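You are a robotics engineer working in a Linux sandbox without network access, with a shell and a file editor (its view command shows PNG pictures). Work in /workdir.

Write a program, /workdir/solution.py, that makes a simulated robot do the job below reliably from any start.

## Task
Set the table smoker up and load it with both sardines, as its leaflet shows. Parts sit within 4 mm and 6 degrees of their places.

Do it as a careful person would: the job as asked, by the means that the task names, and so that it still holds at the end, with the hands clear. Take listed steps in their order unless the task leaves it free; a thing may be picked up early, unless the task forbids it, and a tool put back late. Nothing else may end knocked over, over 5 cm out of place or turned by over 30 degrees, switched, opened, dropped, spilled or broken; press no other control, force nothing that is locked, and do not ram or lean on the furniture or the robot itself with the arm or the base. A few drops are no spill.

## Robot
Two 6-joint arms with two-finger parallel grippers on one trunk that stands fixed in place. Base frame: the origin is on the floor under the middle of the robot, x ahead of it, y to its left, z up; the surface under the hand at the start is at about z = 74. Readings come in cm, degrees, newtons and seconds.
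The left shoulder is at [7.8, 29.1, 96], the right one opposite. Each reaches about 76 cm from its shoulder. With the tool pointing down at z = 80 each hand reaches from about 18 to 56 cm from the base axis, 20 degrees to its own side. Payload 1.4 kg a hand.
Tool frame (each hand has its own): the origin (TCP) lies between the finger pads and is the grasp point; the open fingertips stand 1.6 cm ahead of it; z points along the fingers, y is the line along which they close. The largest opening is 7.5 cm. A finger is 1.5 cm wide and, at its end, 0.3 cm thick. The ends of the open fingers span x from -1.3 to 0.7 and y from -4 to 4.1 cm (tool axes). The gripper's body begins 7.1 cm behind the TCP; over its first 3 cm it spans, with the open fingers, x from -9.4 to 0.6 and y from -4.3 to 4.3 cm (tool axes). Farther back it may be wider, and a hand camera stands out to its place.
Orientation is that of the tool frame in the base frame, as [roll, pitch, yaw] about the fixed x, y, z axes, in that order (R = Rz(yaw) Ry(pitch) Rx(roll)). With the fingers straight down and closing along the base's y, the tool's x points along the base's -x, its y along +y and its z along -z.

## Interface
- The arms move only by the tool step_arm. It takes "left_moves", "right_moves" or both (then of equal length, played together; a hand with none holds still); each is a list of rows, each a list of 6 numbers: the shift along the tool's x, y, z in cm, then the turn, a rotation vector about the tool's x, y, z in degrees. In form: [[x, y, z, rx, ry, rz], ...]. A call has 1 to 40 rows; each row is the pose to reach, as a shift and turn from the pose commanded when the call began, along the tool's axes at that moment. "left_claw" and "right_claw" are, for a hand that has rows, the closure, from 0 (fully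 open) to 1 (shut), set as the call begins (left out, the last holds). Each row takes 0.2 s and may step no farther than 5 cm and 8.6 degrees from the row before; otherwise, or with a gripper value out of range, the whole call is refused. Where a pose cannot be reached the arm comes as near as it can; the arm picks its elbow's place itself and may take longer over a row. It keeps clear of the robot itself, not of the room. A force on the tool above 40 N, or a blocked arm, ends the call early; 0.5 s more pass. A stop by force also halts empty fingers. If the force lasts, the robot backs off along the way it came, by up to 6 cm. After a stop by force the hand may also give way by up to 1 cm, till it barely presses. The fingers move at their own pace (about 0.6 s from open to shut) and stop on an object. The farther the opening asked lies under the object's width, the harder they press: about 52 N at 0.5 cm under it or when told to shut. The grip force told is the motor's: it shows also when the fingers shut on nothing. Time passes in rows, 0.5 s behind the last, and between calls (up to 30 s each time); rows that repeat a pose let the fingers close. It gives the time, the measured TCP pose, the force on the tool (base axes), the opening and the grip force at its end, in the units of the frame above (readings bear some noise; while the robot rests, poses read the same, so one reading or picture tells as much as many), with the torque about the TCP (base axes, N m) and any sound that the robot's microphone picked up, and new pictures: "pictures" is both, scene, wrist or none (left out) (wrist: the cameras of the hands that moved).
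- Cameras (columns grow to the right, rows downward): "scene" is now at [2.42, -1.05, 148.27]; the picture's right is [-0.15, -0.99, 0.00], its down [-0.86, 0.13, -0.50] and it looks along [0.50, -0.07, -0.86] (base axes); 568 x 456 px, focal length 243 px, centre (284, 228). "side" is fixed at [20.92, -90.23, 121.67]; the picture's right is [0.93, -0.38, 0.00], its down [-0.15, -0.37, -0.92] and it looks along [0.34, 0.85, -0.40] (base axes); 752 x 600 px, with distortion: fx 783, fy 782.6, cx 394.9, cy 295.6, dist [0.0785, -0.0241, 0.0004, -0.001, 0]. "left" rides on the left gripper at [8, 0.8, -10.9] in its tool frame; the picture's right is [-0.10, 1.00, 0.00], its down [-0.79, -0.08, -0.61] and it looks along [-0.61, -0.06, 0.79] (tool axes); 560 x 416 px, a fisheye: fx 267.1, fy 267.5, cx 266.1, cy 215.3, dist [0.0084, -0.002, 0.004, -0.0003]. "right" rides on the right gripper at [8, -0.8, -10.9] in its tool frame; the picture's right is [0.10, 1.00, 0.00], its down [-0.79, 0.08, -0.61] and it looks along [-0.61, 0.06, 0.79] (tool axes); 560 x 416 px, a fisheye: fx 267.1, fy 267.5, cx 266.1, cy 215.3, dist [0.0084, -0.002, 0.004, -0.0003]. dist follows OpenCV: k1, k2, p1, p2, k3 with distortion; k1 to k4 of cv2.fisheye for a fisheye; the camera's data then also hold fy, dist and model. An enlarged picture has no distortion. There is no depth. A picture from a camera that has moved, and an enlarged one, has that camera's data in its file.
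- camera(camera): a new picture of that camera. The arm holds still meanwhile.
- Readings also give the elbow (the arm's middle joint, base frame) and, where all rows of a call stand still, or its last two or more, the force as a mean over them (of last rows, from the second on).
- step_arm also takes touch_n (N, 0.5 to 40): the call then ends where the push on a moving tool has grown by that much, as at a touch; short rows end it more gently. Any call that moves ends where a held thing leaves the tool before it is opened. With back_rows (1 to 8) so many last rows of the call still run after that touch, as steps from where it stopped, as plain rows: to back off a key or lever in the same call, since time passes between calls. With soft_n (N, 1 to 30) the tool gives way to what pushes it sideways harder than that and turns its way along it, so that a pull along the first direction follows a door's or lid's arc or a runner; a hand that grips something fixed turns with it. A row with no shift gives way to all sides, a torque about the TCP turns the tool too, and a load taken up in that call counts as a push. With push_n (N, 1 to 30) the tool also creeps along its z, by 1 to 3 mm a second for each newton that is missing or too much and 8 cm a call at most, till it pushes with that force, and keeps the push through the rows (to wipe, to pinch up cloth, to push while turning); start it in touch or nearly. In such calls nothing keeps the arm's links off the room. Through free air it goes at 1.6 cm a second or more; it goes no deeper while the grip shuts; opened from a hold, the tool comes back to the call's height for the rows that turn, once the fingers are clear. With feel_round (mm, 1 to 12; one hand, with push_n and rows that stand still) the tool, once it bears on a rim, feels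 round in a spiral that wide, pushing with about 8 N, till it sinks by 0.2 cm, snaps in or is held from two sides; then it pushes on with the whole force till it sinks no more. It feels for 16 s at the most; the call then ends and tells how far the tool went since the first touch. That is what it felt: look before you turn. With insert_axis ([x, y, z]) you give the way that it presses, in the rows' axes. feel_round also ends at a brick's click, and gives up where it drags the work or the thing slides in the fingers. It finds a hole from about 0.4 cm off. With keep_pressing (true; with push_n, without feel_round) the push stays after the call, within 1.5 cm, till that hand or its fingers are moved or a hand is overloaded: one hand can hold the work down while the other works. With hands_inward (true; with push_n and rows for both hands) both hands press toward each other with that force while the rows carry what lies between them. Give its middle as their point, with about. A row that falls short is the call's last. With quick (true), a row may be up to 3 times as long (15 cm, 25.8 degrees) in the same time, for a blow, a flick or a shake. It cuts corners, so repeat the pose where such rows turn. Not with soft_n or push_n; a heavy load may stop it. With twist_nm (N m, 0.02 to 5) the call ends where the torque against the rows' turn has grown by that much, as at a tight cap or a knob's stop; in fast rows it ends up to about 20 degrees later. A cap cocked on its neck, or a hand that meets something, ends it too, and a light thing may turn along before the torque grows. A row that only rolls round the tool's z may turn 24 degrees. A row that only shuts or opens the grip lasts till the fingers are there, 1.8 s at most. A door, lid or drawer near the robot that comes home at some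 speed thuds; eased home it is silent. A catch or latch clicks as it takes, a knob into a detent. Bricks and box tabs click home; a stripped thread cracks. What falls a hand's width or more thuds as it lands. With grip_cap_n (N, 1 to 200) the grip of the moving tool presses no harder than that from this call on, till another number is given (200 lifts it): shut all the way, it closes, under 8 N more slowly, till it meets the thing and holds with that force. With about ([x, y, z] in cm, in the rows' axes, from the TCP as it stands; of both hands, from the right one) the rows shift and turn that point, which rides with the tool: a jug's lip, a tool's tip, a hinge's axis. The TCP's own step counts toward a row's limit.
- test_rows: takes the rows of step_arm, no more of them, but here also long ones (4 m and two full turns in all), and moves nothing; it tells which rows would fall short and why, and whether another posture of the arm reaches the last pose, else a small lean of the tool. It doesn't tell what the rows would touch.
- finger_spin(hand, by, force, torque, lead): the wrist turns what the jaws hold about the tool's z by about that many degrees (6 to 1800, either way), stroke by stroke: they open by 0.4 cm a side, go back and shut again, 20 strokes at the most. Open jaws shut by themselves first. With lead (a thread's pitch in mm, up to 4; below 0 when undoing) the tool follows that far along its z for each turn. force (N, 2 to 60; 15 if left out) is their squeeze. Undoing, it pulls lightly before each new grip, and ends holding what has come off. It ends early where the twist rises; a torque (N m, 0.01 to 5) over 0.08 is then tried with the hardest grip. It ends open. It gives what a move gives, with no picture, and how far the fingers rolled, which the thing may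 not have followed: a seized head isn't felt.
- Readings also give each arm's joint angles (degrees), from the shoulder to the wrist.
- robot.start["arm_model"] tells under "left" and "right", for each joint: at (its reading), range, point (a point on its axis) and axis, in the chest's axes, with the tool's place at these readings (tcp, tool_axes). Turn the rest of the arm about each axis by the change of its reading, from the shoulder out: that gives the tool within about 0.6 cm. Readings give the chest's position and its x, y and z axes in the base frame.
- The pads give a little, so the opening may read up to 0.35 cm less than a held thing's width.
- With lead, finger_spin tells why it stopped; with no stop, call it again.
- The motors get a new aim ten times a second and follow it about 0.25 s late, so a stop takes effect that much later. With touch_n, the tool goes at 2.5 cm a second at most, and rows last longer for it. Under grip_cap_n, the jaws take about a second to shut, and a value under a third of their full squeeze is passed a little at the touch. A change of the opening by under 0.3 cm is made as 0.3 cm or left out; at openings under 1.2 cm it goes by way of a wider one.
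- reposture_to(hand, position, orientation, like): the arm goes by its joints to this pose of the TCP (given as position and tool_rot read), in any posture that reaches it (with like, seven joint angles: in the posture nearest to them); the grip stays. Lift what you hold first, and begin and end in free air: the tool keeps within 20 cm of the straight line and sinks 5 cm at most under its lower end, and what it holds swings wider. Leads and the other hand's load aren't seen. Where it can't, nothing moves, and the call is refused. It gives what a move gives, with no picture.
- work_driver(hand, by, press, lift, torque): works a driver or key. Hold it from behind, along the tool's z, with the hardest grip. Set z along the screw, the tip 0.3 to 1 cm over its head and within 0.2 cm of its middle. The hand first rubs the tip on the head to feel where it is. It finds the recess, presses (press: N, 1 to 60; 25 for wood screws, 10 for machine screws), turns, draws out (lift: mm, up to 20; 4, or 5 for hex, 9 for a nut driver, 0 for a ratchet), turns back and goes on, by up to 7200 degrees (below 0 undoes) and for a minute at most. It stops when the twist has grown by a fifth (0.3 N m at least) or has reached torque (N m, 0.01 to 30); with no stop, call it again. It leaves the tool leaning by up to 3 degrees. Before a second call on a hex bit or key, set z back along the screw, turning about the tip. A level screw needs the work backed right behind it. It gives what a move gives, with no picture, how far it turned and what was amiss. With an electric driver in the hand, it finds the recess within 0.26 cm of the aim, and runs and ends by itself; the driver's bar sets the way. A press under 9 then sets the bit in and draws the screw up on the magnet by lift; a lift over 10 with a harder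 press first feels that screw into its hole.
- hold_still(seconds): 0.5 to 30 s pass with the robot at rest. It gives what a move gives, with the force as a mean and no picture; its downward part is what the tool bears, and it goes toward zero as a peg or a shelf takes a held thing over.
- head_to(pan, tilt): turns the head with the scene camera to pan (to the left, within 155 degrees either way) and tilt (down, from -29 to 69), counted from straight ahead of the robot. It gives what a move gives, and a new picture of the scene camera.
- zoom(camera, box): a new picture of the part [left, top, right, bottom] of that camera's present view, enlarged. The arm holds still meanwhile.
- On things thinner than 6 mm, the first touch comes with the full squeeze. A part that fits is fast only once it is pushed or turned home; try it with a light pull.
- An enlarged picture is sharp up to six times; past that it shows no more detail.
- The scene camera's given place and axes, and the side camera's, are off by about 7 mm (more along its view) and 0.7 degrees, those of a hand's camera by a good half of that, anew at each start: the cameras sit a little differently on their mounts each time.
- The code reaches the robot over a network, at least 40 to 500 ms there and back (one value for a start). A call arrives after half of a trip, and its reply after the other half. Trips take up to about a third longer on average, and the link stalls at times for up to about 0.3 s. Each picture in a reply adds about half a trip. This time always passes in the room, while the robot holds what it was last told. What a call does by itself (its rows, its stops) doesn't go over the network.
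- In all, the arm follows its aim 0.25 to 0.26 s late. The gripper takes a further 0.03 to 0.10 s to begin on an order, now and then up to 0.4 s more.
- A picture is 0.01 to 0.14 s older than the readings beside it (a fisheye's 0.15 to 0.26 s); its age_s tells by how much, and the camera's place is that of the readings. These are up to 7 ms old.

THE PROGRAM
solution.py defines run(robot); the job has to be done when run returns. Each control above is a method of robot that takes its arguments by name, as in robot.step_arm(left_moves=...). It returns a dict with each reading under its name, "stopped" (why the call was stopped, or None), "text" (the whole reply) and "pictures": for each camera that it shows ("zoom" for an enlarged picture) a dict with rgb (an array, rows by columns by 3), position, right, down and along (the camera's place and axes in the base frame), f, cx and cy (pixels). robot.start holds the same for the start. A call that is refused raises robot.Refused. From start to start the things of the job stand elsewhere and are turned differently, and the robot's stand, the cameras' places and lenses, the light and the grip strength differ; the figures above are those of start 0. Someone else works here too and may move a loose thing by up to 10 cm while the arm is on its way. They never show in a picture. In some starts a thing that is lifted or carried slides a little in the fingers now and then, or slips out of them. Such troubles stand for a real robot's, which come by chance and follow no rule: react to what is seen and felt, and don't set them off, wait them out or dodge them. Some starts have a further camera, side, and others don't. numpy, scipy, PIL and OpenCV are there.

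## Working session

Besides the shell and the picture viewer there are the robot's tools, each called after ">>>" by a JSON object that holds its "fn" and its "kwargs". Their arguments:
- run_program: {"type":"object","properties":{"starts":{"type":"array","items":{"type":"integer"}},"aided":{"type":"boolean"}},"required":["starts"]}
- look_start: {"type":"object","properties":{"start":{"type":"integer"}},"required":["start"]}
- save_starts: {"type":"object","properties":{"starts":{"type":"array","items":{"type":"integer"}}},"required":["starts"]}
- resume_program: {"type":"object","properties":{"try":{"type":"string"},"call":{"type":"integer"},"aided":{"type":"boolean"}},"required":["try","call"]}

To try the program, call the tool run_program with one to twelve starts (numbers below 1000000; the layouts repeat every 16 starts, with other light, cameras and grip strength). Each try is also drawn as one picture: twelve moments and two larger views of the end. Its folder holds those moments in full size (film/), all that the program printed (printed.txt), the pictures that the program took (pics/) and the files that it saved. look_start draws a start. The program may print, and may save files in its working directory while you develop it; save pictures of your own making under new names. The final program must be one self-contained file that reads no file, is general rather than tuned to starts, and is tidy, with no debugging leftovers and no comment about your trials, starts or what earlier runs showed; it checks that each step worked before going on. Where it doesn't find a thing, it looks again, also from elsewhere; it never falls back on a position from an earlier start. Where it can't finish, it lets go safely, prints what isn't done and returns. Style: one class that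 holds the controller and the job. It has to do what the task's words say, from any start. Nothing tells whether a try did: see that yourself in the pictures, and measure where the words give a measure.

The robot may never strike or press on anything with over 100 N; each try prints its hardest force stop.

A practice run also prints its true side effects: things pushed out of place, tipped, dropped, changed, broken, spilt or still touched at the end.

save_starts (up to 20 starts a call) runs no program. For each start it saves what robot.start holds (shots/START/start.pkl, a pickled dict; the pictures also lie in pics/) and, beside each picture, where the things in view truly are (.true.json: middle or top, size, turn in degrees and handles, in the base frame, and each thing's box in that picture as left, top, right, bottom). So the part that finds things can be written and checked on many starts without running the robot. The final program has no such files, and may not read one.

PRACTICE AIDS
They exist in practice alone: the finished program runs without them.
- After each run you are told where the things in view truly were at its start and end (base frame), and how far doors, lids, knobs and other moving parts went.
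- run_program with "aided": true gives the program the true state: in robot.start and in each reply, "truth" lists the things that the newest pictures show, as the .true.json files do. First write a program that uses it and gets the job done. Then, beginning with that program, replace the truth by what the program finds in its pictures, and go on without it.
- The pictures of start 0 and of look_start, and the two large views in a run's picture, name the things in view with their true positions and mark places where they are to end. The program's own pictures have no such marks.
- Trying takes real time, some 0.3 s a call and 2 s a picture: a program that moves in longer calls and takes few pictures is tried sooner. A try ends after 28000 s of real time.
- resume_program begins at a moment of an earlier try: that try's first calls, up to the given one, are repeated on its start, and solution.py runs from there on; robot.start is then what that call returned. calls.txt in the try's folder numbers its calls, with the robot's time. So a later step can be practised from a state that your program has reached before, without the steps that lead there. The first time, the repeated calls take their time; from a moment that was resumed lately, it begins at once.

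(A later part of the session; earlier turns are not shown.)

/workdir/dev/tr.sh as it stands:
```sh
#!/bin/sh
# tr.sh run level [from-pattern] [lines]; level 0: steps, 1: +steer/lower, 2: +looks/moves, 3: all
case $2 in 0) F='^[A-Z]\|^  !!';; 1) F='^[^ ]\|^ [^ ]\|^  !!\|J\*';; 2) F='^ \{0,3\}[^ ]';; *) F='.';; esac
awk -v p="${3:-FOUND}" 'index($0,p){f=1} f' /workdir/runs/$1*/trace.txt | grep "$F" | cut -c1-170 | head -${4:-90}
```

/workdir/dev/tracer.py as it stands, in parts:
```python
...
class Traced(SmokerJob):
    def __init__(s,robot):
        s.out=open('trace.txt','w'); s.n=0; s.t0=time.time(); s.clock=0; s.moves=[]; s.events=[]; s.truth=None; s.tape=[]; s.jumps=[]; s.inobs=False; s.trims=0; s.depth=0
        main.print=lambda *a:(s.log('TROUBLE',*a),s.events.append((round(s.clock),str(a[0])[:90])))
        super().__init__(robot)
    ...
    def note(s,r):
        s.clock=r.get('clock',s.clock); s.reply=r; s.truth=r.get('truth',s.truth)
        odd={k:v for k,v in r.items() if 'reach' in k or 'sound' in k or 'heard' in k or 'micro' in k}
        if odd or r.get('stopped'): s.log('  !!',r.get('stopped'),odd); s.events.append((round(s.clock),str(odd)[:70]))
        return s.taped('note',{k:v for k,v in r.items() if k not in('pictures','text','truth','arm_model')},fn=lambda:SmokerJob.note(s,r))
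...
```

>>> {"fn": "run_program", "kwargs": {"starts": [3,1,2,8], "aided": true}}

```text
start 3: the program ran to its end; ended at 708 s after 406 calls; force stops 0; side effects: none; picture: runs/010_start3/film.png
truly, at the start (base frame, cm): smoker stand middle [47.2, 4.9, 77.7], turned -94.0 degrees; spirit burner middle [48.2, -11.0, 75.8], turned 172.0 degrees; smoke pan middle [52.1, 30.2, 77.9], turned 82.0 degrees; wood chip cup middle [57.3, -15.6, 75.0], turned 163.0 degrees; drip plate middle [40.2, -23.9, 75.7], turned 94.0 degrees; wire rack middle [26.2, -21.5, 75.5], turned -98.0 degrees; sardine middle [28.1, -1.2, 75.2], turned -100.0 degrees; sardine middle [33.6, -2.2, 75.2], turned -100.0 degrees; smoker lid middle [34.4, 29.5, 75.9], turned 73.0 degrees; sardine tray middle [30.9, -1.7, 74.4], turned -100.0 degrees; wall clamp middle [32.4, -43.3, 76.5], turned 0.0 degrees; end wall middle [37.2, -44.0, 78.5], turned -90.0 degrees
truly, at the end (base frame, cm): smoker stand middle [47.3, 4.9, 77.7], turned -94.0 degrees; spirit burner middle [47.2, 4.8, 76.4], turned 145.0 degrees; smoke pan middle [47.3, 4.8, 84.1], turned 86.0 degrees; wood chip cup middle [47.3, 4.9, 81.6], turned -172.0 degrees; drip plate middle [47.4, 4.8, 82.3], turned 86.0 degrees; wire rack middle [47.2, 4.7, 85.7], turned -94.0 degrees; sardine middle [50.0, 4.6, 85.4], turned -94.0 degrees; sardine middle [44.5, 5.4, 85.4], turned -95.0 degrees; smoker lid middle [47.3, 4.7, 89.2], turned 86.0 degrees; wall clamp middle [32.4, -43.3, 76.5], turned 0.0 degrees; end wall middle [37.2, -44.0, 78.5], turned -90.0 degrees; long wall middle [42.0, -48.5, 78.5], turned -90.0 degrees; wall clamp middle [32.4, -53.7, 76.5], turned 0.0 degrees; end wall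 middle [37.2, -53.0, 78.5], turned -90.0 degrees; draining rack middle [39.6, -48.5, 75.0], turned -90.0 degrees; long wall middle [46.8, -48.5, 78.5], turned -90.0 degrees
done 8 looks 174 real 775 [(50, '{}'), (50, 'the right hand was stopped: stopped in row 9 (right hand): the held thing left the tool; t'), (95, '{}'), (95, 'the right hand was stopped: stopped in row 6 (right hand): the held thing left the tool; t')]

start 1: the program ran to its end; ended at 831 s after 467 calls; force stops 0; side effects: none; picture: runs/010_start1/film.png
truly, at the start (base frame, cm): smoker stand middle [51.6, 5.2, 77.7], turned -83.0 degrees; spirit burner middle [38.2, -6.0, 75.8], turned -178.0 degrees; smoke pan middle [47.6, 28.9, 77.9], turned -88.0 degrees; wood chip cup middle [30.9, -6.2, 75.0], turned -163.0 degrees; drip plate middle [57.3, -21.0, 75.7], turned 109.0 degrees; wire rack middle [39.1, -19.8, 75.5], turned -176.0 degrees; sardine middle [27.9, 9.9, 75.2], turned -86.0 degrees; sardine middle [33.5, 10.3, 75.2], turned -86.0 degrees; smoker lid middle [28.1, 34.5, 75.9], turned -85.0 degrees; sardine tray middle [30.7, 10.1, 74.4], turned -86.0 degrees; wall clamp middle [32.4, -38.3, 76.5], turned 0.0 degrees; end wall middle [37.2, -39.0, 78.5], turned -90.0 degrees
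truly, at the end (base frame, cm): smoker stand middle [45.9, -0.1, 77.7], turned -82.0 degrees; spirit burner middle [45.9, -0.1, 76.4], turned -79.0 degrees; smoke pan middle [46.0, -0.2, 84.1], turned -82.0 degrees; wood chip cup middle [46.1, -0.2, 81.6], turned -127.0 degrees; drip plate middle [46.2, -0.1, 82.3], turned 98.0 degrees; wire rack middle [45.9, -0.1, 85.7], turned -82.0 degrees; sardine middle [48.7, 0.2, 85.4], turned -81.0 degrees; sardine middle [43.2, -0.4, 85.4], turned -82.0 degrees; smoker lid middle [46.0, -0.3, 89.2], turned -82.0 degrees; wall clamp middle [32.4, -38.3, 76.5], turned 0.0 degrees; end wall middle [37.2, -39.0, 78.5], turned -90.0 degrees; wall clamp middle [32.4, -48.7, 76.5], turned 0.0 degrees; end wall middle [37.2, -48.0, 78.5], turned -90.0 degrees; long wall middle [42.0, -43.5, 78.5], turned -90.0 degrees; draining rack middle [39.6, -43.5, 75.0], turned -90.0 degrees; long wall middle [46.8, -43.5, 78.5], turned -90.0 degrees
done 8 looks 186 real 948 []

start 2: the program ran to its end; ended at 497 s after 274 calls; force stops 0; side effects: none; picture: runs/010_start2/film.png
truly, at the start (base frame, cm): smoker stand middle [50.1, -5.3, 77.7], turned 116.0 degrees; spirit burner middle [35.4, -12.3, 75.8], turned -86.0 degrees; smoke pan middle [45.0, 23.3, 77.9], turned -99.0 degrees; wood chip cup middle [27.3, -11.8, 75.0], turned -71.0 degrees; drip plate middle [52.0, -28.1, 75.7], turned -163.0 degrees; wire rack middle [31.6, -31.2, 75.5], turned -115.0 degrees; sardine middle [26.3, 1.8, 75.2], turned -90.0 degrees; sardine middle [31.9, 1.8, 75.2], turned -90.0 degrees; smoker lid middle [28.2, 21.9, 75.9], turned -84.0 degrees; sardine tray middle [29.1, 1.8, 74.4], turned -90.0 degrees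; wall clamp middle [32.4, -48.3, 76.5], turned 0.0 degrees; end wall middle [37.2, -49.0, 78.5], turned -90.0 degrees; long wall middle [42.0, -53.5, 78.5], turned -90.0 degrees
truly, at the end (base frame, cm): smoker stand middle [43.1, -5.9, 77.7], turned 85.0 degrees; spirit burner middle [43.1, -6.0, 76.4], turned -77.0 degrees; smoke pan middle [43.2, -6.0, 84.1], turned -95.0 degrees; wood chip cup middle [27.3, -11.8, 75.0], turned -71.0 degrees; drip plate middle [52.0, -28.1, 75.7], turned -163.0 degrees; wire rack middle [31.6, -31.2, 75.5], turned -115.0 degrees; sardine middle [26.3, 1.8, 75.2], turned -90.0 degrees; sardine middle [31.9, 1.8, 75.2], turned -90.0 degrees; smoker lid middle [28.2, 21.9, 75.9], turned -84.0 degrees; sardine tray middle [29.1, 1.8, 74.4], turned -90.0 degrees; wall clamp middle [32.4, -48.3, 76.5], turned 0.0 degrees; end wall middle [37.2, -49.0, 78.5], turned -90.0 degrees; draining rack middle [39.6, -53.5, 75.0], turned -90.0 degrees; long wall middle [42.0, -53.5, 78.5], turned -90.0 degrees
done 2 looks 115 real 546 [(178, '{}'), (178, 'the left hand was stopped: stopped in row 12 (left hand): the held thing left the tool; th'), (241, '{}'), (241, 'the left hand was stopped: stopped in row 3 (left hand): the held thing left the tool; the'), (438, '{\'right hand out of reach, approached as far as the arm can\': "row 3 ('), (439, '{\'right hand out of reach, approached as far as the arm can\': "row 2 ('), (446, '{\'right hand out of reach, approached as far as the arm can\': "row 3 ('), (449, '{\'right hand out of reach, approached as far as the arm can\': "row 3 ('), (455, 'the fingers do not get round the cup'), (484, '{\'right hand out of reach, approached as far as the arm can\': "row 2 ('), (485, '{\'right hand out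 of reach, approached as far as the arm can\': "row 2 ('), (492, '{\'right hand out of reach, approached as far as the arm can\': "row 3 ('), (497, 'the fingers do not get round the cup')]

start 8: the program ran to its end; ended at 543 s after 281 calls; force stops 0; side effects: smoker plate is still touched; picture: runs/010_start8/film.png
truly, at the start (base frame, cm): smoker stand middle [50.9, 3.8, 77.7], turned -94.0 degrees; spirit burner middle [35.7, -9.0, 75.8], turned -126.0 degrees; smoke pan middle [53.0, 26.9, 77.9], turned -93.0 degrees; wood chip cup middle [51.7, -12.7, 75.0], turned -82.0 degrees; drip plate middle [52.2, -23.5, 75.7], turned 6.0 degrees; wire rack middle [31.2, -26.6, 75.5], turned -120.0 degrees; sardine middle [29.1, 6.3, 75.2], turned -91.0 degrees; sardine middle [34.7, 6.2, 75.2], turned -91.0 degrees; smoker lid middle [36.8, 27.3, 75.9], turned -90.0 degrees; wall clamp middle [32.4, -43.3, 76.5], turned 0.0 degrees; end wall middle [37.2, -44.0, 78.5], turned -90.0 degrees; wall clamp middle [32.4, -53.7, 76.5], turned 0.0 degrees; end wall middle [37.2, -53.0, 78.5], turned -90.0 degrees; long wall middle [42.0, -48.5, 78.5], turned -90.0 degrees; draining rack middle [39.6, -48.5, 75.0], turned -90.0 degrees; long wall middle [46.8, -48.5, 78.5], turned -90.0 degrees
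truly, at the end (base frame, cm): smoker stand middle [44.8, 2.3, 77.7], turned -95.0 degrees; spirit burner middle [44.8, 2.2, 76.4], turned -56.0 degrees; smoke pan middle [44.7, 19.7, 81.9], turned -92.0 degrees; wood chip cup middle [44.4, 18.9, 79.6], turned -115.0 degrees; drip plate middle [27.3, 38.1, 94.3], turned 180.0 degrees; wire rack middle [31.2, -26.6, 75.5], turned -120.0 degrees; sardine middle [29.1, 6.3, 75.2], turned -91.0 degrees; sardine middle [34.7, 6.2, 75.2], turned -91.0 degrees; smoker lid middle [36.8, 27.3, 75.9], turned -90.0 degrees; wall clamp middle [32.4, -43.3, 76.5], turned 0.0 degrees; end wall middle [37.2, -44.0, 78.5], turned -90.0 degrees; wall clamp middle [32.4, -53.7, 76.5], turned 0.0 degrees; long wall middle [42.0, -48.5, 78.5], turned -90.0 degrees; end wall middle [37.2, -53.0, 78.5], turned -90.0 degrees; draining rack middle [39.6, -48.5, 75.0], turned -90.0 degrees; long wall middle [46.8, -48.5, 78.5], turned -90.0 degrees
done 3 looks 117 real 616 [(437, 'the plate does not sit right'), (488, 'the plate is not in the hand as it was'), (512, 'not found: lid'), (534, 'not found: lid')]
```

```bash
cd /workdir; sed -i "s/if odd or r.get('stopped'): s.log('  !!',r.get('stopped'),odd); s.events.append((round(s.clock),str(odd)\[:70\]))/if odd or r.get('stopped'): s.log('  !!',str(r.get('stopped'))[:60],odd)/; s/str(a\[0\])\[:90\]/str(a[0]).replace('hand was stopped: stopped in row','')[:60]/" dev/tracer.py; dev/tr.sh 010_start3 0 PICK | grep -v '!!' | cut -c1-125; dev/tr.sh 010_start3 2 'PICK sardine 2' 40 | cut -c1-110;  grep SEATED runs/010_start1/trace.txt
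```

```text
PICK burner right lean 20 [0.0 0.0 1.8] side 150 t=4
TROUBLE the right hand was stopped: stopped in row 9 (right hand): the held thing left the tool; the commanded pose is now th
FOUND  missing []
PICK burner right lean 20 [0.0 0.0 1.8] side 149 t=62
SET burner stand [47.2 3.1 74.7] strain 0.0
TROUBLE the right hand was stopped: stopped in row 6 (right hand): the held thing left the tool; the commanded pose is now th
FOUND bur[48 -11]0 missing []
PICK burner right lean 20 [0.0 0.0 1.8] side -120 t=107
SET burner stand [47.2 3.3 74.7] strain 0.0
SEATED? burner [.07 .01 .13 .00] true [-0.1 -0.0 0.0 0.0 0.0] err[.04 .05 -.01 .00]
PICK pan left lean 10 [0.0 5.7 6.6] side 82 t=172
SET pan stand [47.2 3.4 80.3] strain 0.0
SEATED? pan [.12 .21 .41 .15] true [-0.1 -0.1 -0.0 0.0 0.0] err[-.01 .06 .21 .15]
PICK cup right lean 25 [0.0 0.0 1.4] side 165 t=251
SET cup pan [47.3 3.4 80.7] strain 0.0
SEATED? cup [.12 .07 .61 .00] true [0.1 -0.1 -0.0 -0.0 0.0] err[.02 .05 -.07 .00]
PICK plate right lean 35 [0.0 0.0 3.0] side -86 t=320
SET plate pan [47.4 3.5 80.7] strain 0.0
SEATED? plate [.11 .03 .63 .16] true [0.0 -0.2 0.0 0.0 0.0] err[-.01 .06 -.03 .16]
PICK rack left lean 30 [0.0 0.0 2.0] side 82 t=409
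SET rack pan [47.4 3.6 84.4] strain 0.0
SEATED? rack [.27 .21 .05 .12] true [-0.2 -0.2 -0.0 0.0 0.0] err[.03 -.00 .26 -.12]
PICK sardine 1 left lean 30 [-1.2 0.0 0.8] side 81 t=497
SET sardine 1 pan [50.2 3.3 84.8] strain 0.1
SEATED? sardine 1 [.16 .28 .38 .47] true [-0.0 -2.8 -0.0 0.0 0.0] err[-.07 -.08 -.22 .47]
PICK sardine 2 left lean 15 [-1.2 0.0 0.8] side 81 t=555
SET sardine 2 pan [44.8 3.8 84.8] strain 0.0
SEATED? sardine 2 [.13 .11 .98 .34] true [0.4 2.8 -0.0 -1.0 0.0] err[-.26 -.10 -.08 .66]
PICK lid left lean 20 [0.0 0.0 2.7] side 133 t=628
SET lid pan [47.4 3.6 87.4] strain 0.0
SEATED? lid [.05 .09 1.28 .15] true [-0.1 -0.0 0.1 0.0 0.0] err[.03 -.01 -.01 -.15]
END
PICK sardine 2 left lean 15 [-1.2 0.0 0.8] side 81 t=555
  move l 21 dq [-23.8 -19.7 50.8 -31.0 15.9 -16.2] qerr [0.1 -0.5 -0.8 0.4 0.3 0.1] err [.38 -.17 .65] F [1 1 
  grip left 4.3 -> 4.33 0.1
   #141 l sar2*96 [.02 -.69 -.08][1.0 -0.8 1.2] 
  move l 10 dq [-0.2 5.1 5.3 -9.2 0.7 1.3] qerr [0.1 -0.3 0.4 -0.4 -0.1 0.3] err [.08 .02 .04] F [-1 -0 2]
   #142 l sar2*96 [-.11 .01 .03][0.3 -0.1 0.2] 
   #143 l sar2*84 [.10 -.01 -.12][-0.1 0.2 -0.2] 
 steer left 2 [.12 .05] side 0.15 z[-.24 -.14]
 lower left 0.1 5 [-.04 -.00] side 0.07 z[.20 .28] F [-3 1 8]
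   #144 l sar2*72 [.02 -.01 -.02][0.1 0.2 -0.0] 
  grip left 0.0 -> 2.62 7.5
  move l 9 dq [0.0 -3.9 -1.9 5.9 0.0 0.0] qerr [-0.0 0.6 -0.4 0.4 -0.1 0.1] err [-.08 .02 -.28] F [0 1 -3]
   #145 l sar2*84 [-.15 -.06 .17][0.6 -2.8 0.1] 
SET sardine 2 pan [44.8 3.8 84.8] strain 0.0
  move l 28 dq [15.9 -0.4 -23.9 23.4 -0.8 8.6] qerr [-0.0 -0.2 0.2 -0.2 -0.1 0.1] err [-.01 -.03 .03] F [1 -0 
   #146 l sar2*66 sar1 31 panJ*62 staJ*76 [.00 -.00 .03][-0.1 0.1 -0.1] 
   #147 s panJ*75 staJ*82 [-.09 .02 -.02][-0.0 -0.1 -0.2] err[-.13 -.33 .18]0.3
  move l 6 dq [-0.3 -0.3 5.1 -4.5 0.2 0.0] qerr [0.0 -0.1 -0.1 -0.1 0.1 -0.0] err [.09 -.00 .09] F [7 -3 0]
   #148 l sar2*68 sar1 33 panJ*66 staJ*64 [-.01 -.00 .05][-0.2 -0.1 -0.2] 
   #149 s panJ*87 staJ*84 [-.05 .03 -.02][0.0 -0.0 -0.1] err[-.31 -.21 .05]0.8
   #150 l sar2*69 sar1 33 panJ*61 staJ*70 [-.00 -.01 .03][-0.0 -0.1 -0.1] 
   #151 s pan*83 staJ*85 [-.04 .04 -.02][0.0 -0.0 -0.1] err[-.31 -.08 .06]1.4
   #152 l sar2*82 sar1 34 panJ*60 staJ*71 [-.00 -.01 .03][-0.0 -0.0 -0.1] 
   #153 s panJ*87 staJ*85 [.03 .05 -.02][0.1 0.0 0.0] err[-.41 -.30 -.01]1.3
   #154 l sar2*66 sar1 33 panJ*55 staJ*66 [-.00 .00 .01][-0.0 -0.0 -0.0] 
   #155 s pan*85 staJ*86 [.01 .06 -.03][0.1 0.0 -0.0] err[-.34 -.10 -.09]0.8
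 steer sardine 2 4 [.17 -.07] side 0.20 z[-.04 -.01]
 lower sardine 2 0.0 2 [.12 -.03] side 0.12 z[-.06 -.02] F [-2 2 1]
   #156 l sar2*70 pan*58 staJ*71 [-.00 -.01 .01][-0.0 -0.0 -0.1] 
   #157 s pan*82 staJ*85 [-.01 .01 -.01][0.0 0.0 0.0] err[-.31 -.07 -.16]1.3
  grip left 3.3 -> 3.3 0.1
  move l 12 dq [0.0 -1.0 -10.8 11.8 -0.0 0.0] qerr [0.1 0.5 -0.2 0.2 0.1 0.2] err [.05 .10 -.26] F [-7 4 -2]
   #158 l sar2*58 [.10 -.03 -.06][-0.9 -0.3 0.2] 
   #159 s pan*86 sta*86 [-.00 -.01 .01][0.0 -0.0 -0.0] err[-.26 -.10 -.08]0.7
SEATED? sardine 2 [.13 .11 .98 .34] true [0.4 2.8 -0.0 -1.0 0.0] err[-.26 -.10 -.08 .66]
PICK lid left lean 20 [0.0 0.0 2.7] side 133 t=628
  move l 25 dq [31.9 -35.4 70.9 -39.5 -2.2 -14.4] qerr [0.0 -0.0 -0.0 -0.1 0.0 0.1] err [.08 .03 .04] F [0 -0 
  grip left 5.4 -> 5.41 0.1
   #160 l lid*98 [.89 .24 .44][0.9 1.8 0.3] 
  move l 8 dq [-1.2 7.2 2.5 -10.7 2.0 -2.6] qerr [-0.1 -0.1 0.1 0.0 0.2 0.0] err [-.06 -.00 .02] F [-1 1 3]
SEATED? burner [.08 .03 .16 .00] true [0.1 0.1 0.0 0.0 0.0] err[-.06 -.03 -.03 -.00]
SEATED? pan [.14 .19 .43 .03] true [-0.1 -0.1 -0.0 0.0 0.0] err[.03 .02 .19 .03]
SEATED? cup [.12 .12 .58 .00] true [-0.0 -0.1 -0.0 -0.0 0.0] err[-.05 .20 .12 -.00]
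SEATED? plate [.04 .08 .75 .43] true [0.1 -0.2 0.0 0.0 0.0] err[-.05 .19 .08 .43]
SEATED? rack [.17 .14 .86 .92] true [0.2 -0.0 -0.0 0.0 0.0] err[-.06 .12 .19 .92]
SEATED? sardine 1 [.09 .21 1.61 .38] true [0.0 -2.7 -0.0 1.0 0.0] err[-.07 -.06 -.15 -.63]
SEATED? sardine 2 [.10 .23 1.92 .48] true [0.2 2.8 -0.0 0.0 0.0] err[-.16 .03 -.20 .48]
SEATED? lid [.13 .02 1.11 .12] true [-0.1 0.0 0.1 0.0 0.0] err[-.01 -.07 -.12 .13]
```

```bash
cd /workdir; dev/tr.sh 010_start2 1 PICK | cut -c1-260 | head -48;  dev/tr.sh 010_start8 1 'PICK cup' 40
```

```text
PICK burner right lean 20 [0.0 0.0 1.8] side 135 t=4
 steer right 1 [.09 .10] side 0.14 z[-.12 -.08]
 lower right 0.1 3 [-.09 -.03] side 0.09 z[.12 .15] F [-0 1 2]
SET burner stand [50.6 -5.1 74.6] strain 0.0
   #16 r bur*79 staJ*82 [-.01 -.00 .01][-0.0 0.0 -0.1] 
   #18 r bur*78 staJ*83 [.00 -.01 -.03][0.1 0.0 0.0] 
   #21 s staJ*72 [-.01 -.00 -.01][-0.1 0.0 -0.0] err[-.01 .02 -.07]0.0
 steer burner 11 [.03 -.00] side 0.04 z[-.05 .43]
 lower burner 0.0 4 [-.08 -.06] side 0.11 z[-.28 .19] F [-7 -5 1]
 steer burner 15 [-.05 -.04] side 0.08 z[.05 .48]
 lower burner 0.0 4 [-.05 -.05] side 0.08 z[-.05 .35] F [-6 -5 1]
   #36 r burJ*86 [-.14 -.07 .08][4.4 -0.3 -1.0] 
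SEATED? burner [.04 .07 .46 .00] true [-0.0 0.1 0.0 0.0 0.0] err[-.02 -.11 -.07 .00]
SLIDE 6 [54.2 3.6] 132 -> [43.7 -5.1] 87
PICK stand left lean 25 [0.0 0.0 0.9] side 162 t=138
 steer left 1 [.22 .05] side 0.23 z[-.26 -.23]
 lower left 0.1 2 [.08 -.10] side 0.13 z[.08 .09] F [-1 1 3]
  !! stopped in row 12 (left hand): the held thing left the tool; the commanded pose is now the measured one {}
TROUBLE the left hand was stopped: stopped in row 12 (left hand): the held thing left the tool; the commanded pose is now the measured one
FOUND sta[54 4]131 missing []
SLIDE 7 [54.1 3.6] 131 -> [43.6 -5.1] 86
PICK stand left lean 25 [0.0 0.0 0.9] side 161 t=194
 steer left 1 [.09 .05] side 0.12 z[-.05 -.02]
 lower left 0.1 1 [.18 -.07] side 0.21 z[.08 .14] F [-3 1 2]
  !! stopped in row 3 (left hand): the held thing left the tool; the commanded pose is now the measured one {}
TROUBLE the left hand was stopped: stopped in row 3 (left hand): the held thing left the tool; the commanded pose is now the measured one
   #60 s bur 11 staJ*75 [-2.33 5.66 2.76][-7.1 -4.9 1.0] 
FOUND  missing []
SLIDE 7 [53.9 3.7] 130 -> [43.4 -5.1] 85
PICK stand left lean 25 [0.0 0.0 0.9] side 160 t=257
 steer left 1 [.04 .03] side 0.06 z[.02 .04]
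 lower left 0.1 2 [.21 -.12] side 0.25 z[-.16 -.11] F [-3 2 4]
   #74 l staJ*87 [.01 .01 -.07][-1.1 -0.0 -0.0] 
 lower left -0.2 4 [.05 .07] side 0.09 z[.32 .34] F [-4 4 -6]
SLID [43.5 -5.5] 85
PICK pan left lean 15 [0.0 5.7 6.6] side 81 t=338
 steer left 3 [.12 -.07] side 0.18 z[-.12 -.10]
 lower left 0.1 4 [-.07 -.05] side 0.13 z[.03 .13] F [-1 -1 3]
SET pan stand [43.5 -5.5 80.2] strain 0.0
   #89 s staJ*85 pan*82 [-.10 .00 .11][-0.5 0.2 -0.3] err[.02 -.11 .01]0.5
 steer pan 1 [.03 .02] side 0.05 z[.13 .28]
 lower pan 0.0 10 [-.22 .04] side 0.25 z[.01 .28] F [-4 3 1]
SEATED? pan [.16 .06 .40 .26] true [-0.1 -0.1 -0.0 0.0 0.0] err[.02 -.01 .06 .26]
PICK cup right lean 15 [0.0 0.0 1.4] side -180 t=412
 steer right 1 [.09 -.01] side 0.10 z[.23 .25]
  !! None {'right hand out of reach, approached as far as the arm can': "row 3 (row 3: the arm would meet the robot's body; short by 0.5 cm and 0.0 degrees)"}
  !! None {'right hand out of reach, approached as far as the arm can': "row 2 (row 2: the arm would meet the robot's body; short by 0.5 cm and 0.0 degrees)"}
 lower right 0.1 2 [.10 -.02] side 0.11 z[1.76 1.78] F [0 0 2]
PICK cup right lean 20 [0.0 0.0 1.4] side -150 t=244
 steer right 7 [.06 .04] side 0.10 z[-.32 -.27]
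 lower right 0.1 1 [.43 .16] side 0.49 z[-.71 -.60] F [-0 -2 3]
SET cup pan [45.0 2.2 80.6] strain 0.0
   #60 s panJ*85 sta*73 [-.01 .00 -.01][0.0 0.0 -0.0] err[-.16 -.17 -.03]0.0
   #63 r pan*83 staJ*77 [-.00 -.00 -.00][0.0 -0.0 -0.0] 
   #64 s panJ*85 sta*72 [-.01 .01 -.02][0.0 -0.0 -0.0] err[-.05 -.10 -.10]0.0
 steer cup 4 [.01 -.04] side 0.04 z[.19 .21]
 lower cup 0.0 4 [-.07 -.07] side 0.10 z[.12 .18] F [-1 -1 3]
SEATED? cup [.08 .26 .93 .00] true [-0.1 -0.0 0.0 -0.0 0.0] err[.01 .03 .26 .00]
PICK plate right lean 30 [0.0 0.0 3.0] side -174 t=336
 steer right 1 [.03 -.01] side 0.04 z[-.01 .00]
 lower right 0.1 2 [.06 -.05] side 0.09 z[-.05 -.03] F [-0 -1 3]
SET plate pan [44.9 2.4 80.6] strain 0.0
   #77 s pan*85 sta*80 plaJ*91 handJ* [-.05 .06 -.01][-0.7 1.0 -0.9] err[.02 .06 .20]-1.0
   #79 s pan*87 sta*79 plaJ*90 handJ* [-.06 .09 .09][-0.4 0.6 -0.4] err[.00 .05 .17]-0.8
 steer plate 2 [.13 -.10] side 0.20 z[-.40 .15]
 lower plate 4.3 7 [.03 .03] side 0.06 z[-.27 .45] F [-1 0 2]
 steer plate 0 [.00 .15] side 0.17 z[-.31 .33]
 lower plate 0.7 6 [.13 .11] side 0.18 z[-.40 .37] F [-0 -1 1]
   #84 r pla*96 panJ*59 [.00 .00 -.01][0.0 -0.0 -0.0] 
 steer plate 2 [-.07 -.13] side 0.15 z[-.43 .08]
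 lower plate 0.0 3 [-.09 -.28] side 0.32 z[-.27 .20] F [2 1 8]
   #86 r plaJ*92 pan*46 [-.03 -.04 -.11][0.3 -0.3 -0.2] 
SEATED? plate [.37 .11 1.12 .19] true [0.4 -0.2 0.0 0.0 0.0] err[-.05 .05 .11 .19]
TROUBLE the plate does not sit right
FOUND  missing []
PICK plate left lean 25 [0.0 0.0 3.0] side 86 t=448
   #97 l plaJ*96 [.10 .05 .07][-0.5 0.3 0.7] 
   #98 l plaJ*96 [.02 -.13 -.10][0.1 -0.0 -0.3] 
 steer left 1 [-.02 .04] side 0.04 z[-.03 -.03]
 lower left 0.1 2 [-.14 .09] side 0.19 z[.02 .02] F [-2 0 2]
SET plate pan [44.9 2.4 80.6] strain 0.0
TROUBLE the plate is not in the hand as it was
FOUND  missing ['lid']
TROUBLE not found: lid
FOUND  missing ['lid']
TROUBLE not found: lid
END
```

```bash
cd /workdir; ls; wc -l src/*.py; cat src/p1_geometry.py src/p2_shapes.py
```

```text
dev
mont.py
pics
runs
shots
solution.py
src
start0
truth.py
v
  147 src/p1_geometry.py
  185 src/p2_shapes.py
  201 src/p3_vision.py
  248 src/p4_plan.py
  598 src/p5_job.py
 1379 total
"""Sets up the table smoker and loads it with both sardines. Lengths are in cm, angles in degrees."""
import heapq
import itertools
from collections import namedtuple

import cv2
import numpy as np
from scipy.spatial import ConvexHull
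from scipy.spatial.transform import Rotation

TABLE = 74.0
HANDS = ('left', 'right')
EYE = np.eye(4)


# ---------------------------------------------------------------- poses

def pose(position=(0, 0, 0), axes=np.eye(3)):
    T = np.eye(4)
    T[:3, :3], T[:3, 3] = axes, position
    return T


def turn(radians):
    return cv2.Rodrigues(np.asarray(radians, float).reshape(3, 1))[0]


def flat(x=0, y=0, z=0, yaw=0):
    return pose((x, y, z), turn([0, 0, np.radians(yaw)]))


def heading(T):
    return np.degrees(np.arctan2(T[1, 0], T[0, 0]))


def tilt(T):
    return np.degrees(np.arccos(np.clip(T[2, 2], -1, 1)))


def inv(T):
    return pose(-T[:3, :3].T @ T[:3, 3], T[:3, :3].T)


def apply(T, points):
    return np.asarray(points) @ np.swapaxes(T[..., :3, :3], -1, -2) + (T[:3, 3] if T.ndim == 2 else T[:, None, :3, 3])


def nudge(T, step):
    """T shifted by step[:3] and turned about its own origin by step[3:] (radians)."""
    return pose(T[:3, 3] + step[:3], turn(step[3:]) @ T[:3, :3])


def between(A, B):
    """The nudge that takes A to B."""
    return np.r_[B[:3, 3] - A[:3, 3], Rotation.from_matrix(B[:3, :3] @ A[:3, :3].T).as_rotvec()]


def spread(shift, angle):
    """Covariance of a nudge with these standard deviations."""
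    return np.diag(np.r_[np.ones(3) * shift, np.ones(3) * np.radians(angle)] ** 2)


def lever(arm):
    """How a nudge of a body acts at a point that far from its pivot."""
    return np.block([[np.eye(3), np.cross(np.eye(3), arm).T], [np.zeros((3, 3)), np.eye(3)]])


def both(T):
    """T's axes, for both halves of a nudge."""
    return np.kron(np.eye(2), T[:3, :3])


def turned(covariance, T):
    return both(T) @ covariance @ both(T).T


def tool(position, side=180, lean=0):
    """Fingers down, the hand's camera on the given side, the hand leaning toward it."""
    return flat(*position, side) @ pose(axes=np.diag([1., -1, -1]) @ turn([0, -np.radians(lean), 0]))


# ---------------------------------------------------------------- arm

UPPER_ARM, FOREARM, WRIST, HAND, ROLL_OFFSET, STRAIGHT_ELBOW = 26.4, 25.22, 7.39, 16.6, 4.44, 13.74
SHOULDER = {'left': np.array([6., 30, 96]), 'right': np.array([6., -30, 96])}


def joints(hand, T):
    """Six joint angles for tool poses, and seventh the distance from shoulder to wrist."""
    x, z = T[..., :3, 0], T[..., :3, 2]
    wrist = T[..., :3, 3] - ROLL_OFFSET * x - HAND * z - SHOULDER[hand]
    swing = np.arctan2(wrist[..., 1], wrist[..., 0])
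    ahead = np.stack([np.cos(swing), np.sin(swing), 0 * swing], -1)
    pitch = np.arctan2((z * ahead).sum(-1), z[..., 2]) % (2 * np.pi)
    sideways = np.arcsin(np.clip(z[..., 1] * ahead[..., 0] - z[..., 0] * ahead[..., 1], -1, 1))
    out = np.hypot(wrist[..., 0], wrist[..., 1]) - 2 - WRIST * np.sin(pitch)
    up = wrist[..., 2] - WRIST * np.cos(pitch)
    span = np.hypot(out, up)
    bend = np.arccos(np.clip((span ** 2 - UPPER_ARM ** 2 - FOREARM ** 2) / (2 * UPPER_ARM * FOREARM), -1, 1))
    shoulder = np.arctan2(out, up) - np.arctan2(FOREARM * np.sin(bend), UPPER_ARM + FOREARM * np.cos(bend))
    unrolled = ahead * np.cos(pitch)[..., None] - np.array([0, 0, 1.]) * np.sin(pitch)[..., None]
    roll = np.arctan2((np.cross(unrolled, x) * z).sum(-1), (unrolled * x).sum(-1))
    elbow = bend + np.radians(STRAIGHT_ELBOW)
    angles = np.stack([swing, shoulder, elbow, pitch - shoulder - elbow, sideways, roll], -1)
    return np.concatenate([np.degrees(angles), span[..., None]], -1)


def forward(hand, q):
    """The tool pose at these joint angles."""
    swing, shoulder, elbow, wrist, sideways, roll = np.radians(q[:6])
    ahead, across = np.array([np.cos(swing), np.sin(swing), 0]), np.array([-np.sin(swing), np.cos(swing), 0])

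    def link(angle):
        return ahead * np.sin(angle) + np.array([0, 0, np.cos(angle)])

    pitch = shoulder + elbow + wrist
    place = (SHOULDER[hand] + 2 * ahead + UPPER_ARM * link(shoulder) + WRIST * link(pitch)
             + FOREARM * link(shoulder + elbow - np.radians(STRAIGHT_ELBOW)))
    z, unrolled = link(pitch) * np.cos(sideways) + across * np.sin(sideways), link(pitch + np.pi / 2)
    x = unrolled * np.cos(roll) + np.cross(z, unrolled) * np.sin(roll)
    return pose(place + ROLL_OFFSET * x + HAND * z, np.c_[x, np.cross(z, x), z])


def strain(hand, T):
    """Grows as tool poses near the arm's limits; infinite beyond them."""
    q = np.abs(joints(hand, T)[..., 3:])
    easy, limit = np.array([72, 45, 90, 46]), np.array([85, 75, 113, 50.6])
    over = np.maximum((q - easy) / (limit - easy), 0)
    return np.where(over.max(-1) < 1, over ** 3 @ [1, 1, 1, 2], np.inf)


def within_reach(hand, T):
    """The joint angles for a tool pose, drawn toward the shoulder as far as needed."""
    toward = SHOULDER[hand][:2] - T[:2, 3]
    q = joints(hand, np.array([flat(*toward / np.linalg.norm(toward) * way) @ T for way in np.arange(0, 8, .2)]))
    return q[np.argmax((q[:, 6] < 51.4) & (np.abs(q[:, 3]) < 86.5)), :6]


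def eased(start, goal, pace):
    """Tool poses from start to goal, about pace apart; the camera swings round on the robot's side."""
    sides = [np.degrees(np.arctan2(T[0, 1], -T[1, 1])) % 360 for T in (start, goal)]
    A, B = (pose(T[:3, 3], (flat(yaw=-side) @ T)[:3, :3]) for T, side in zip((start, goal), sides))
    step, swing = between(A, B), sides[1] - sides[0]
    length = max(np.linalg.norm(step[:3]), np.hypot(swing, np.degrees(np.linalg.norm(step[3:]))) / 2.5)
    shares = np.linspace(0, 1, int(1.5 * length / pace) + 2 + 2 * (length > .3))[1:]
    return [pose(T[:3, 3], (flat(yaw=sides[0] + swing * share) @ T)[:3, :3])
            for share in shares ** 2 * (3 - 2 * shares) for T in [nudge(A, step * share)]]


# ---------------------------------------------------------------- shapes
# Each has its origin in the middle of its foot and its x axis along its length. Lines, circles (radius, z) and the
# flanks of rods (end, end, radius) or of a fish's body (x, half width) are what a camera sees as edges; along gaps it
# should see none. Boxes and tubes (inner radius, outer radius, z0, z1) hide what is behind them, lattices other parts only.

Shape = namedtuple('Shape', 'lines boxes circles rods tubes body lattices gaps', defaults=((),) * 8)


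def mirrored(items, axes=(0, 1)):
    items = [np.array(item, float) for item in items]
    for axis in axes:
        items += [item * np.where(np.arange(3) == axis, -1, 1) for item in items]
    return items


def path(*points):
    return list(zip(points[:-1], points[1:]))


def rectangle(x, y, z, corner=0.0):
    return (mirrored([((x, corner - y, z), (x, y - corner, z))], (0,))
            + mirrored([((corner - x, y, z), (x - corner, y, z))], (1,)))


def block(x, y, z0, z1):
    return rectangle(x, y, z1) + rectangle(x, y, z0) + mirrored([((x, y, z0), (x, y, z1))])


def upright(radius, z0, z1):
    return (0, 0, z0), (0, 0, z1), radius


def stand_shape():
    post = (path((7.7, 6.4, .42), (7.7, 6.4, 7.4), (9.8, 6.4, 7.4), (9.8, 4.3, 7.4), (9.8, 4.3, .42))
            + path((7.7, 6, .42), (7.7, 6, 7.4), (9.4, 6, 7.4), (9.4, 4.3, 7.4), (9.4, 4.3, .42))
            + path((9.8, 6.4, 0), (9.8, 6.4, 7.4)))
    bar = [((x, -y, z), (x, y, z)) for x, y in ((7.25, 6), (9.8, 4.3)) for z in (5.75, 6.15)]
    base = mirrored([((-7.7, 6.4, .42), (7.7, 6.4, .42))], (1,)) + mirrored([((9.8, -4.3, .42), (9.8, 4.3, .42))], (0,))
    return Shape(lines=rectangle(9.8, 6.4, 0) + base + mirrored(post) + mirrored(bar, (0,)),
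                 boxes=[((-9.8, -6.4, 0), (9.8, 6.4, .42))] + mirrored([((7.25, -6.2, 5.75), (9.8, 6.2, 6.15))], (0,))
                 + mirrored([((7.7, 6, 0), (9.8, 6.4, 7.4)), ((9.4, 4.3, 0), (9.8, 6.4, 7.4))]),
                 circles=[(2.7, 1.25), (3.1, 1.25), (2.7, .42), (3.1, .42)], tubes=[(2.7, 3.1, 0, 1.25)])


def pan_shape():
    ledge = [((x, -5.6, z), (x, 5.6, z)) for x, z in ((7.95, 4.05), (7.95, 3.75), (9, 4.05))]
    handle = [((10.6, -2, z), (10.6, 2, z)) for z in (5.3, 6.55)]
    rims = [line for size in ((9.2, 5.8, 7.8), (9, 5.6, 7.8), (9.2, 5.8, 0), (9, 5.57, .33)) for line in rectangle(*size, .4)]
    end = [((9, -5.6, 0), (9.2, 5.6, 7.8)), ((7.95, -5.6, 3.75), (9, 5.6, 4.05)), ((9.2, -2, 5.4), (10.6, 2, 6.6))]
    return Shape(lines=rims + mirrored([((9.15, 5.68, 0), (9.15, 5.68, 7.8))]) + mirrored(ledge + handle, (0,)),
                 boxes=[((-9.2, -5.8, 0), (9.2, 5.8, .2))] + mirrored(end, (0,))
                 + mirrored([((-9, 5.6, 0), (9, 5.8, 7.8))], (1,)),
                 circles=[(2.45, .75), (2.8, .75), (2.45, .2), (2.8, .2)], tubes=[(2.45, 2.8, 0, .75)])


def plate_shape():
    legs = (mirrored([((7.65, -5.3, 0), (7.65, 5.3, 0))], (0,))
            + mirrored([((7.65, 5.3, 0), (7.65, 5.3, 2.5)), ((7.38, 5.3, 0), (7.38, 5.3, 2.23))]))
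    return Shape(lines=rectangle(7.65, 5.3, 2.5) + legs + mirrored([((-7.38, 5.3, 2.23), (7.38, 5.3, 2.23))], (1,))
                 + block(2, .18, 2.5, 3.4),
                 boxes=[((-7.65, -5.3, 2.23), (7.65, 5.3, 2.5)), ((-2, -.18, 2.5), (2, .18, 3.4))]
                 + mirrored([((7.38, -5.3, 0), (7.65, 5.3, 2.5))], (0,)))


def rack_shape():
    wires = mirrored([((x, 2.8, .3), (x, 4.3, .3)) for x in np.linspace(-7.93, 7.93, 11)], (1,))
    return Shape(lines=block(2.45, .15, .4, 2.97), boxes=[((-2.45, -.15, .4), (2.45, .15, 2.97))],
                 rods=[(*rod, .15) for rod in rectangle(8.55, 5.15, .15, .3)] + [(*wire, .1) for wire in wires],
                 lattices=[((-8.7, -5.3, 0), (8.7, 5.3, .4))], gaps=mirrored([((x, -4.5, .2), (x, 4.5, .2)) for x in (9.1, 9.4)], (0,)))


def fingers_shape(opening):
    """The edges of the fingers that their camera sees, in the tool frame."""
    y = opening / 2
    return Shape(lines=mirrored(path((.9, y + .12, -5.25), (.9, y, -1.4), (.9, y, 1.25), (.9, y + .2, 1.25),
                                     (.9, y + .6, -1.4), (.9, y + 2.3, -5.55)), (1,)))


def gripper_shape(opening):
    """What the hand and forearm hide, in the tool frame."""
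    y = opening / 2
    finger = [((back, y, z0), (1, y + thick, z1))
              for z0, z1, back, thick in ((0, 1.6, -2, .5), (-1.5, 0, -3.4, .8), (-3, -1.5, -5, 1.4), (-6, -3, -9.4, 2.4))]
    return Shape(boxes=mirrored(finger, (1,)) + [((-9.4, -4.5, -9), (1, 4.5, -5.5)), ((-8, -3.5, -26), (-.9, 3.5, -7))])


SHAPES = {
    'stand': stand_shape(),
    'pan': pan_shape(),
    'plate': plate_shape(),
    'burner': Shape(circles=[(2.5, 0), (2.5, 2.5), (1.65, 3), (1.65, 3.6), (1.35, 3.6)],
                    rods=[upright(2.5, 0, 2.5), upright(1.65, 3, 3.6)], tubes=[(0, 2.5, 0, 2.5), (0, 1.65, 0, 3.6)]),
    'cup': Shape(circles=[(2.25, 0), (2.25, 2), (2.12, 2), (2.12, 1.7)], rods=[upright(2.25, 0, 2)],
                 tubes=[(0, 2.25, 0, 1.7), (2.12, 2.25, 0, 2)]),
    'rack': rack_shape(),
    'lid': Shape(lines=rectangle(9.4, 6, 1.05) + rectangle(9.4, 6, .8) + rectangle(8.7, 5.3, 0),
                 boxes=[((-9.4, -6, .8), (9.4, 6, 1.05)), ((-8.7, -5.3, 0), (8.7, 5.3, .8))],
                 circles=[(1.4, 2.1), (1.4, 3.6)], rods=[upright(1.4, 2.1, 3.6)], tubes=[(0, 1.4, 2.1, 3.6)]),
    'tray': Shape(lines=rectangle(8, 6.25, .8, 1.2) + rectangle(7.75, 6, .9, 1.2), boxes=[((-7.7, -6, 0), (7.7, 6, .4))],
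                  lattices=mirrored([((7.75, -6.25, 0), (8, 6.25, .9))], (0,)) + mirrored([((-8, 6, 0), (8, 6.25, .9))], (1,))),
    'sardine': Shape(lines=mirrored(path((5.2, .36, .8), (6.8, 1.3, .8), (5.75, 0, .8)), (1,)) + path((-6.8, -.15, .8), (-6.8, .15, .8)),
                     body=[(-6.8, .15), (-6.55, .42), (-5.6, .85), (-4, 1.2), (-1.7, 1.4), (1, 1.27), (3.3, .85), (5.2, .36)],
                     boxes=[((-4, -.8, .35), (1, .8, 1.25))], lattices=[((-5, -1.3, .5), (2.5, 1.3, 1.1)), ((-6.8, -.9, 0), (6.8, .9, 1.6))]),
}


def kind(name):
    return name.split()[0]


def outline(shape, eye, step):
    """Points along the shape's edges as seen from eye, their directions, and a number for each edge, below zero for gaps."""
    lines = [np.array(line, float) for line in shape.lines]
    for side in (-1, 1):
        for a, b, r in shape.rods:
            ends = np.array([a, b], float)
            axis = (ends[1] - ends[0]) / np.linalg.norm(ends[1] - ends[0])
            toward = eye - ends[0] - axis * (axis @ (eye - ends[0]))
            far = max(np.linalg.norm(toward), r)
            lines.append(ends + r / far * (r / far * toward + side * np.sqrt(1 - (r / far) ** 2) * np.cross(axis, toward)))
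        if shape.body:
            x, r = np.array(shape.body).T
            y, z = eye[1], (eye[2] - .8) / .57
            a = np.arctan2(z, y) + side * np.arccos(np.minimum(r / np.hypot(y, z), 1))
            lines += [np.array(line) for line in path(*np.c_[x, r * np.cos(a), .8 + .57 * r * np.sin(a)])]
    points, ways, numbers = [], [], []
    for number, (a, b) in enumerate([*shape.gaps, *lines], -len(shape.gaps)):
        length = np.linalg.norm(b - a)
        n = max(1, int(length / step))
        points.append(a + (np.arange(n)[:, None] + .5) / n * (b - a))
        ways.append(np.tile((b - a) / length, (n, 1)))
        numbers.append(np.full(n, number))
    for number, (r, z) in enumerate(shape.circles):
        n = max(16, int(2 * np.pi * r / step))
        a = (np.arange(n) + .5) * 2 * np.pi / n
        points.append(np.c_[r * np.cos(a), r * np.sin(a), np.full(n, z)])
        ways.append(np.c_[-np.sin(a), np.cos(a), 0 * a])
        numbers.append(len(lines) + 4 * number + np.arange(n) * 4 // n)
    return np.vstack(points), np.vstack(ways), np.concatenate(numbers)


def hidden(shape, points, eye, grow):
    """Which points the shape hides from eye: grown a little for other things, shrunk for its own edges."""
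    ray = eye - points
    ray[np.abs(ray) < 1e-9] = 1e-9
    result = np.zeros(len(points), bool)
    if shape.boxes:
        boxes = np.sort([*shape.boxes, *shape.lattices * (grow > 0)], axis=1)
        a, b = ((boxes[:, 0] - grow - points[:, None]) / ray[:, None], (boxes[:, 1] + grow - points[:, None]) / ray[:, None])
        result |= (np.maximum(np.minimum(a, b).max(2), 0) < np.minimum(np.maximum(a, b).min(2), 1)).any(1)
    for inner, outer, z0, z1 in shape.tubes:
        a, b = (z0 - grow - points[:, 2]) / ray[:, 2], (z1 + grow - points[:, 2]) / ray[:, 2]
        enter, leave = np.maximum(np.minimum(a, b), 0), np.minimum(np.maximum(a, b), 1)
        closest = np.clip(-(points[:, :2] * ray[:, :2]).sum(1) / (ray[:, :2] ** 2).sum(1), enter, leave)
        r = [np.linalg.norm(points[:, :2] + t[:, None] * ray[:, :2], axis=1) for t in (enter, leave, closest)]
        result |= (enter < leave) & (r[2] < outer + grow) & (np.maximum(r[0], r[1]) > (inner - grow if inner else -1))
    return result


def distance(shape, points):
    """From points to the shape; zero inside it."""
    result = np.full(points.shape[:-1], np.inf)
    for box in list(shape.boxes) + list(shape.lattices):
        low, high = np.sort(box, axis=0)
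        result = np.minimum(result, (np.maximum(np.maximum(low - points, points - high), 0) ** 2).sum(-1))
    for inner, outer, z0, z1 in shape.tubes:
        r, z = np.hypot(points[..., 0], points[..., 1]), points[..., 2]
        result = np.minimum(result, (r - np.clip(r, inner, outer)) ** 2 + (z - np.clip(z, z0, z1)) ** 2)
    return np.sqrt(result)


def room(points, things):
    """From points to the nearest of things, a list of (kind, pose)."""
    result = np.full(points.shape[:-1], 9.0)
    for what, T in things:
        local = apply(inv(T), points.reshape(-1, 3)).reshape(points.shape)
        near = (np.abs(local[..., :2]) < HALF_SIZE[what] + 4).all(-1) & (local[..., 2] < 12)
        result[near] = np.minimum(result[near], distance(SHAPES[what], local[near]))
    return result


SKELETON = {what: outline(shape._replace(gaps=()), np.array([0, 0, 50.]), 1.2)[0] for what, shape in SHAPES.items()}
HALF_SIZE = {what: np.abs(points[:, :2]).max(0) for what, points in SKELETON.items()}
```

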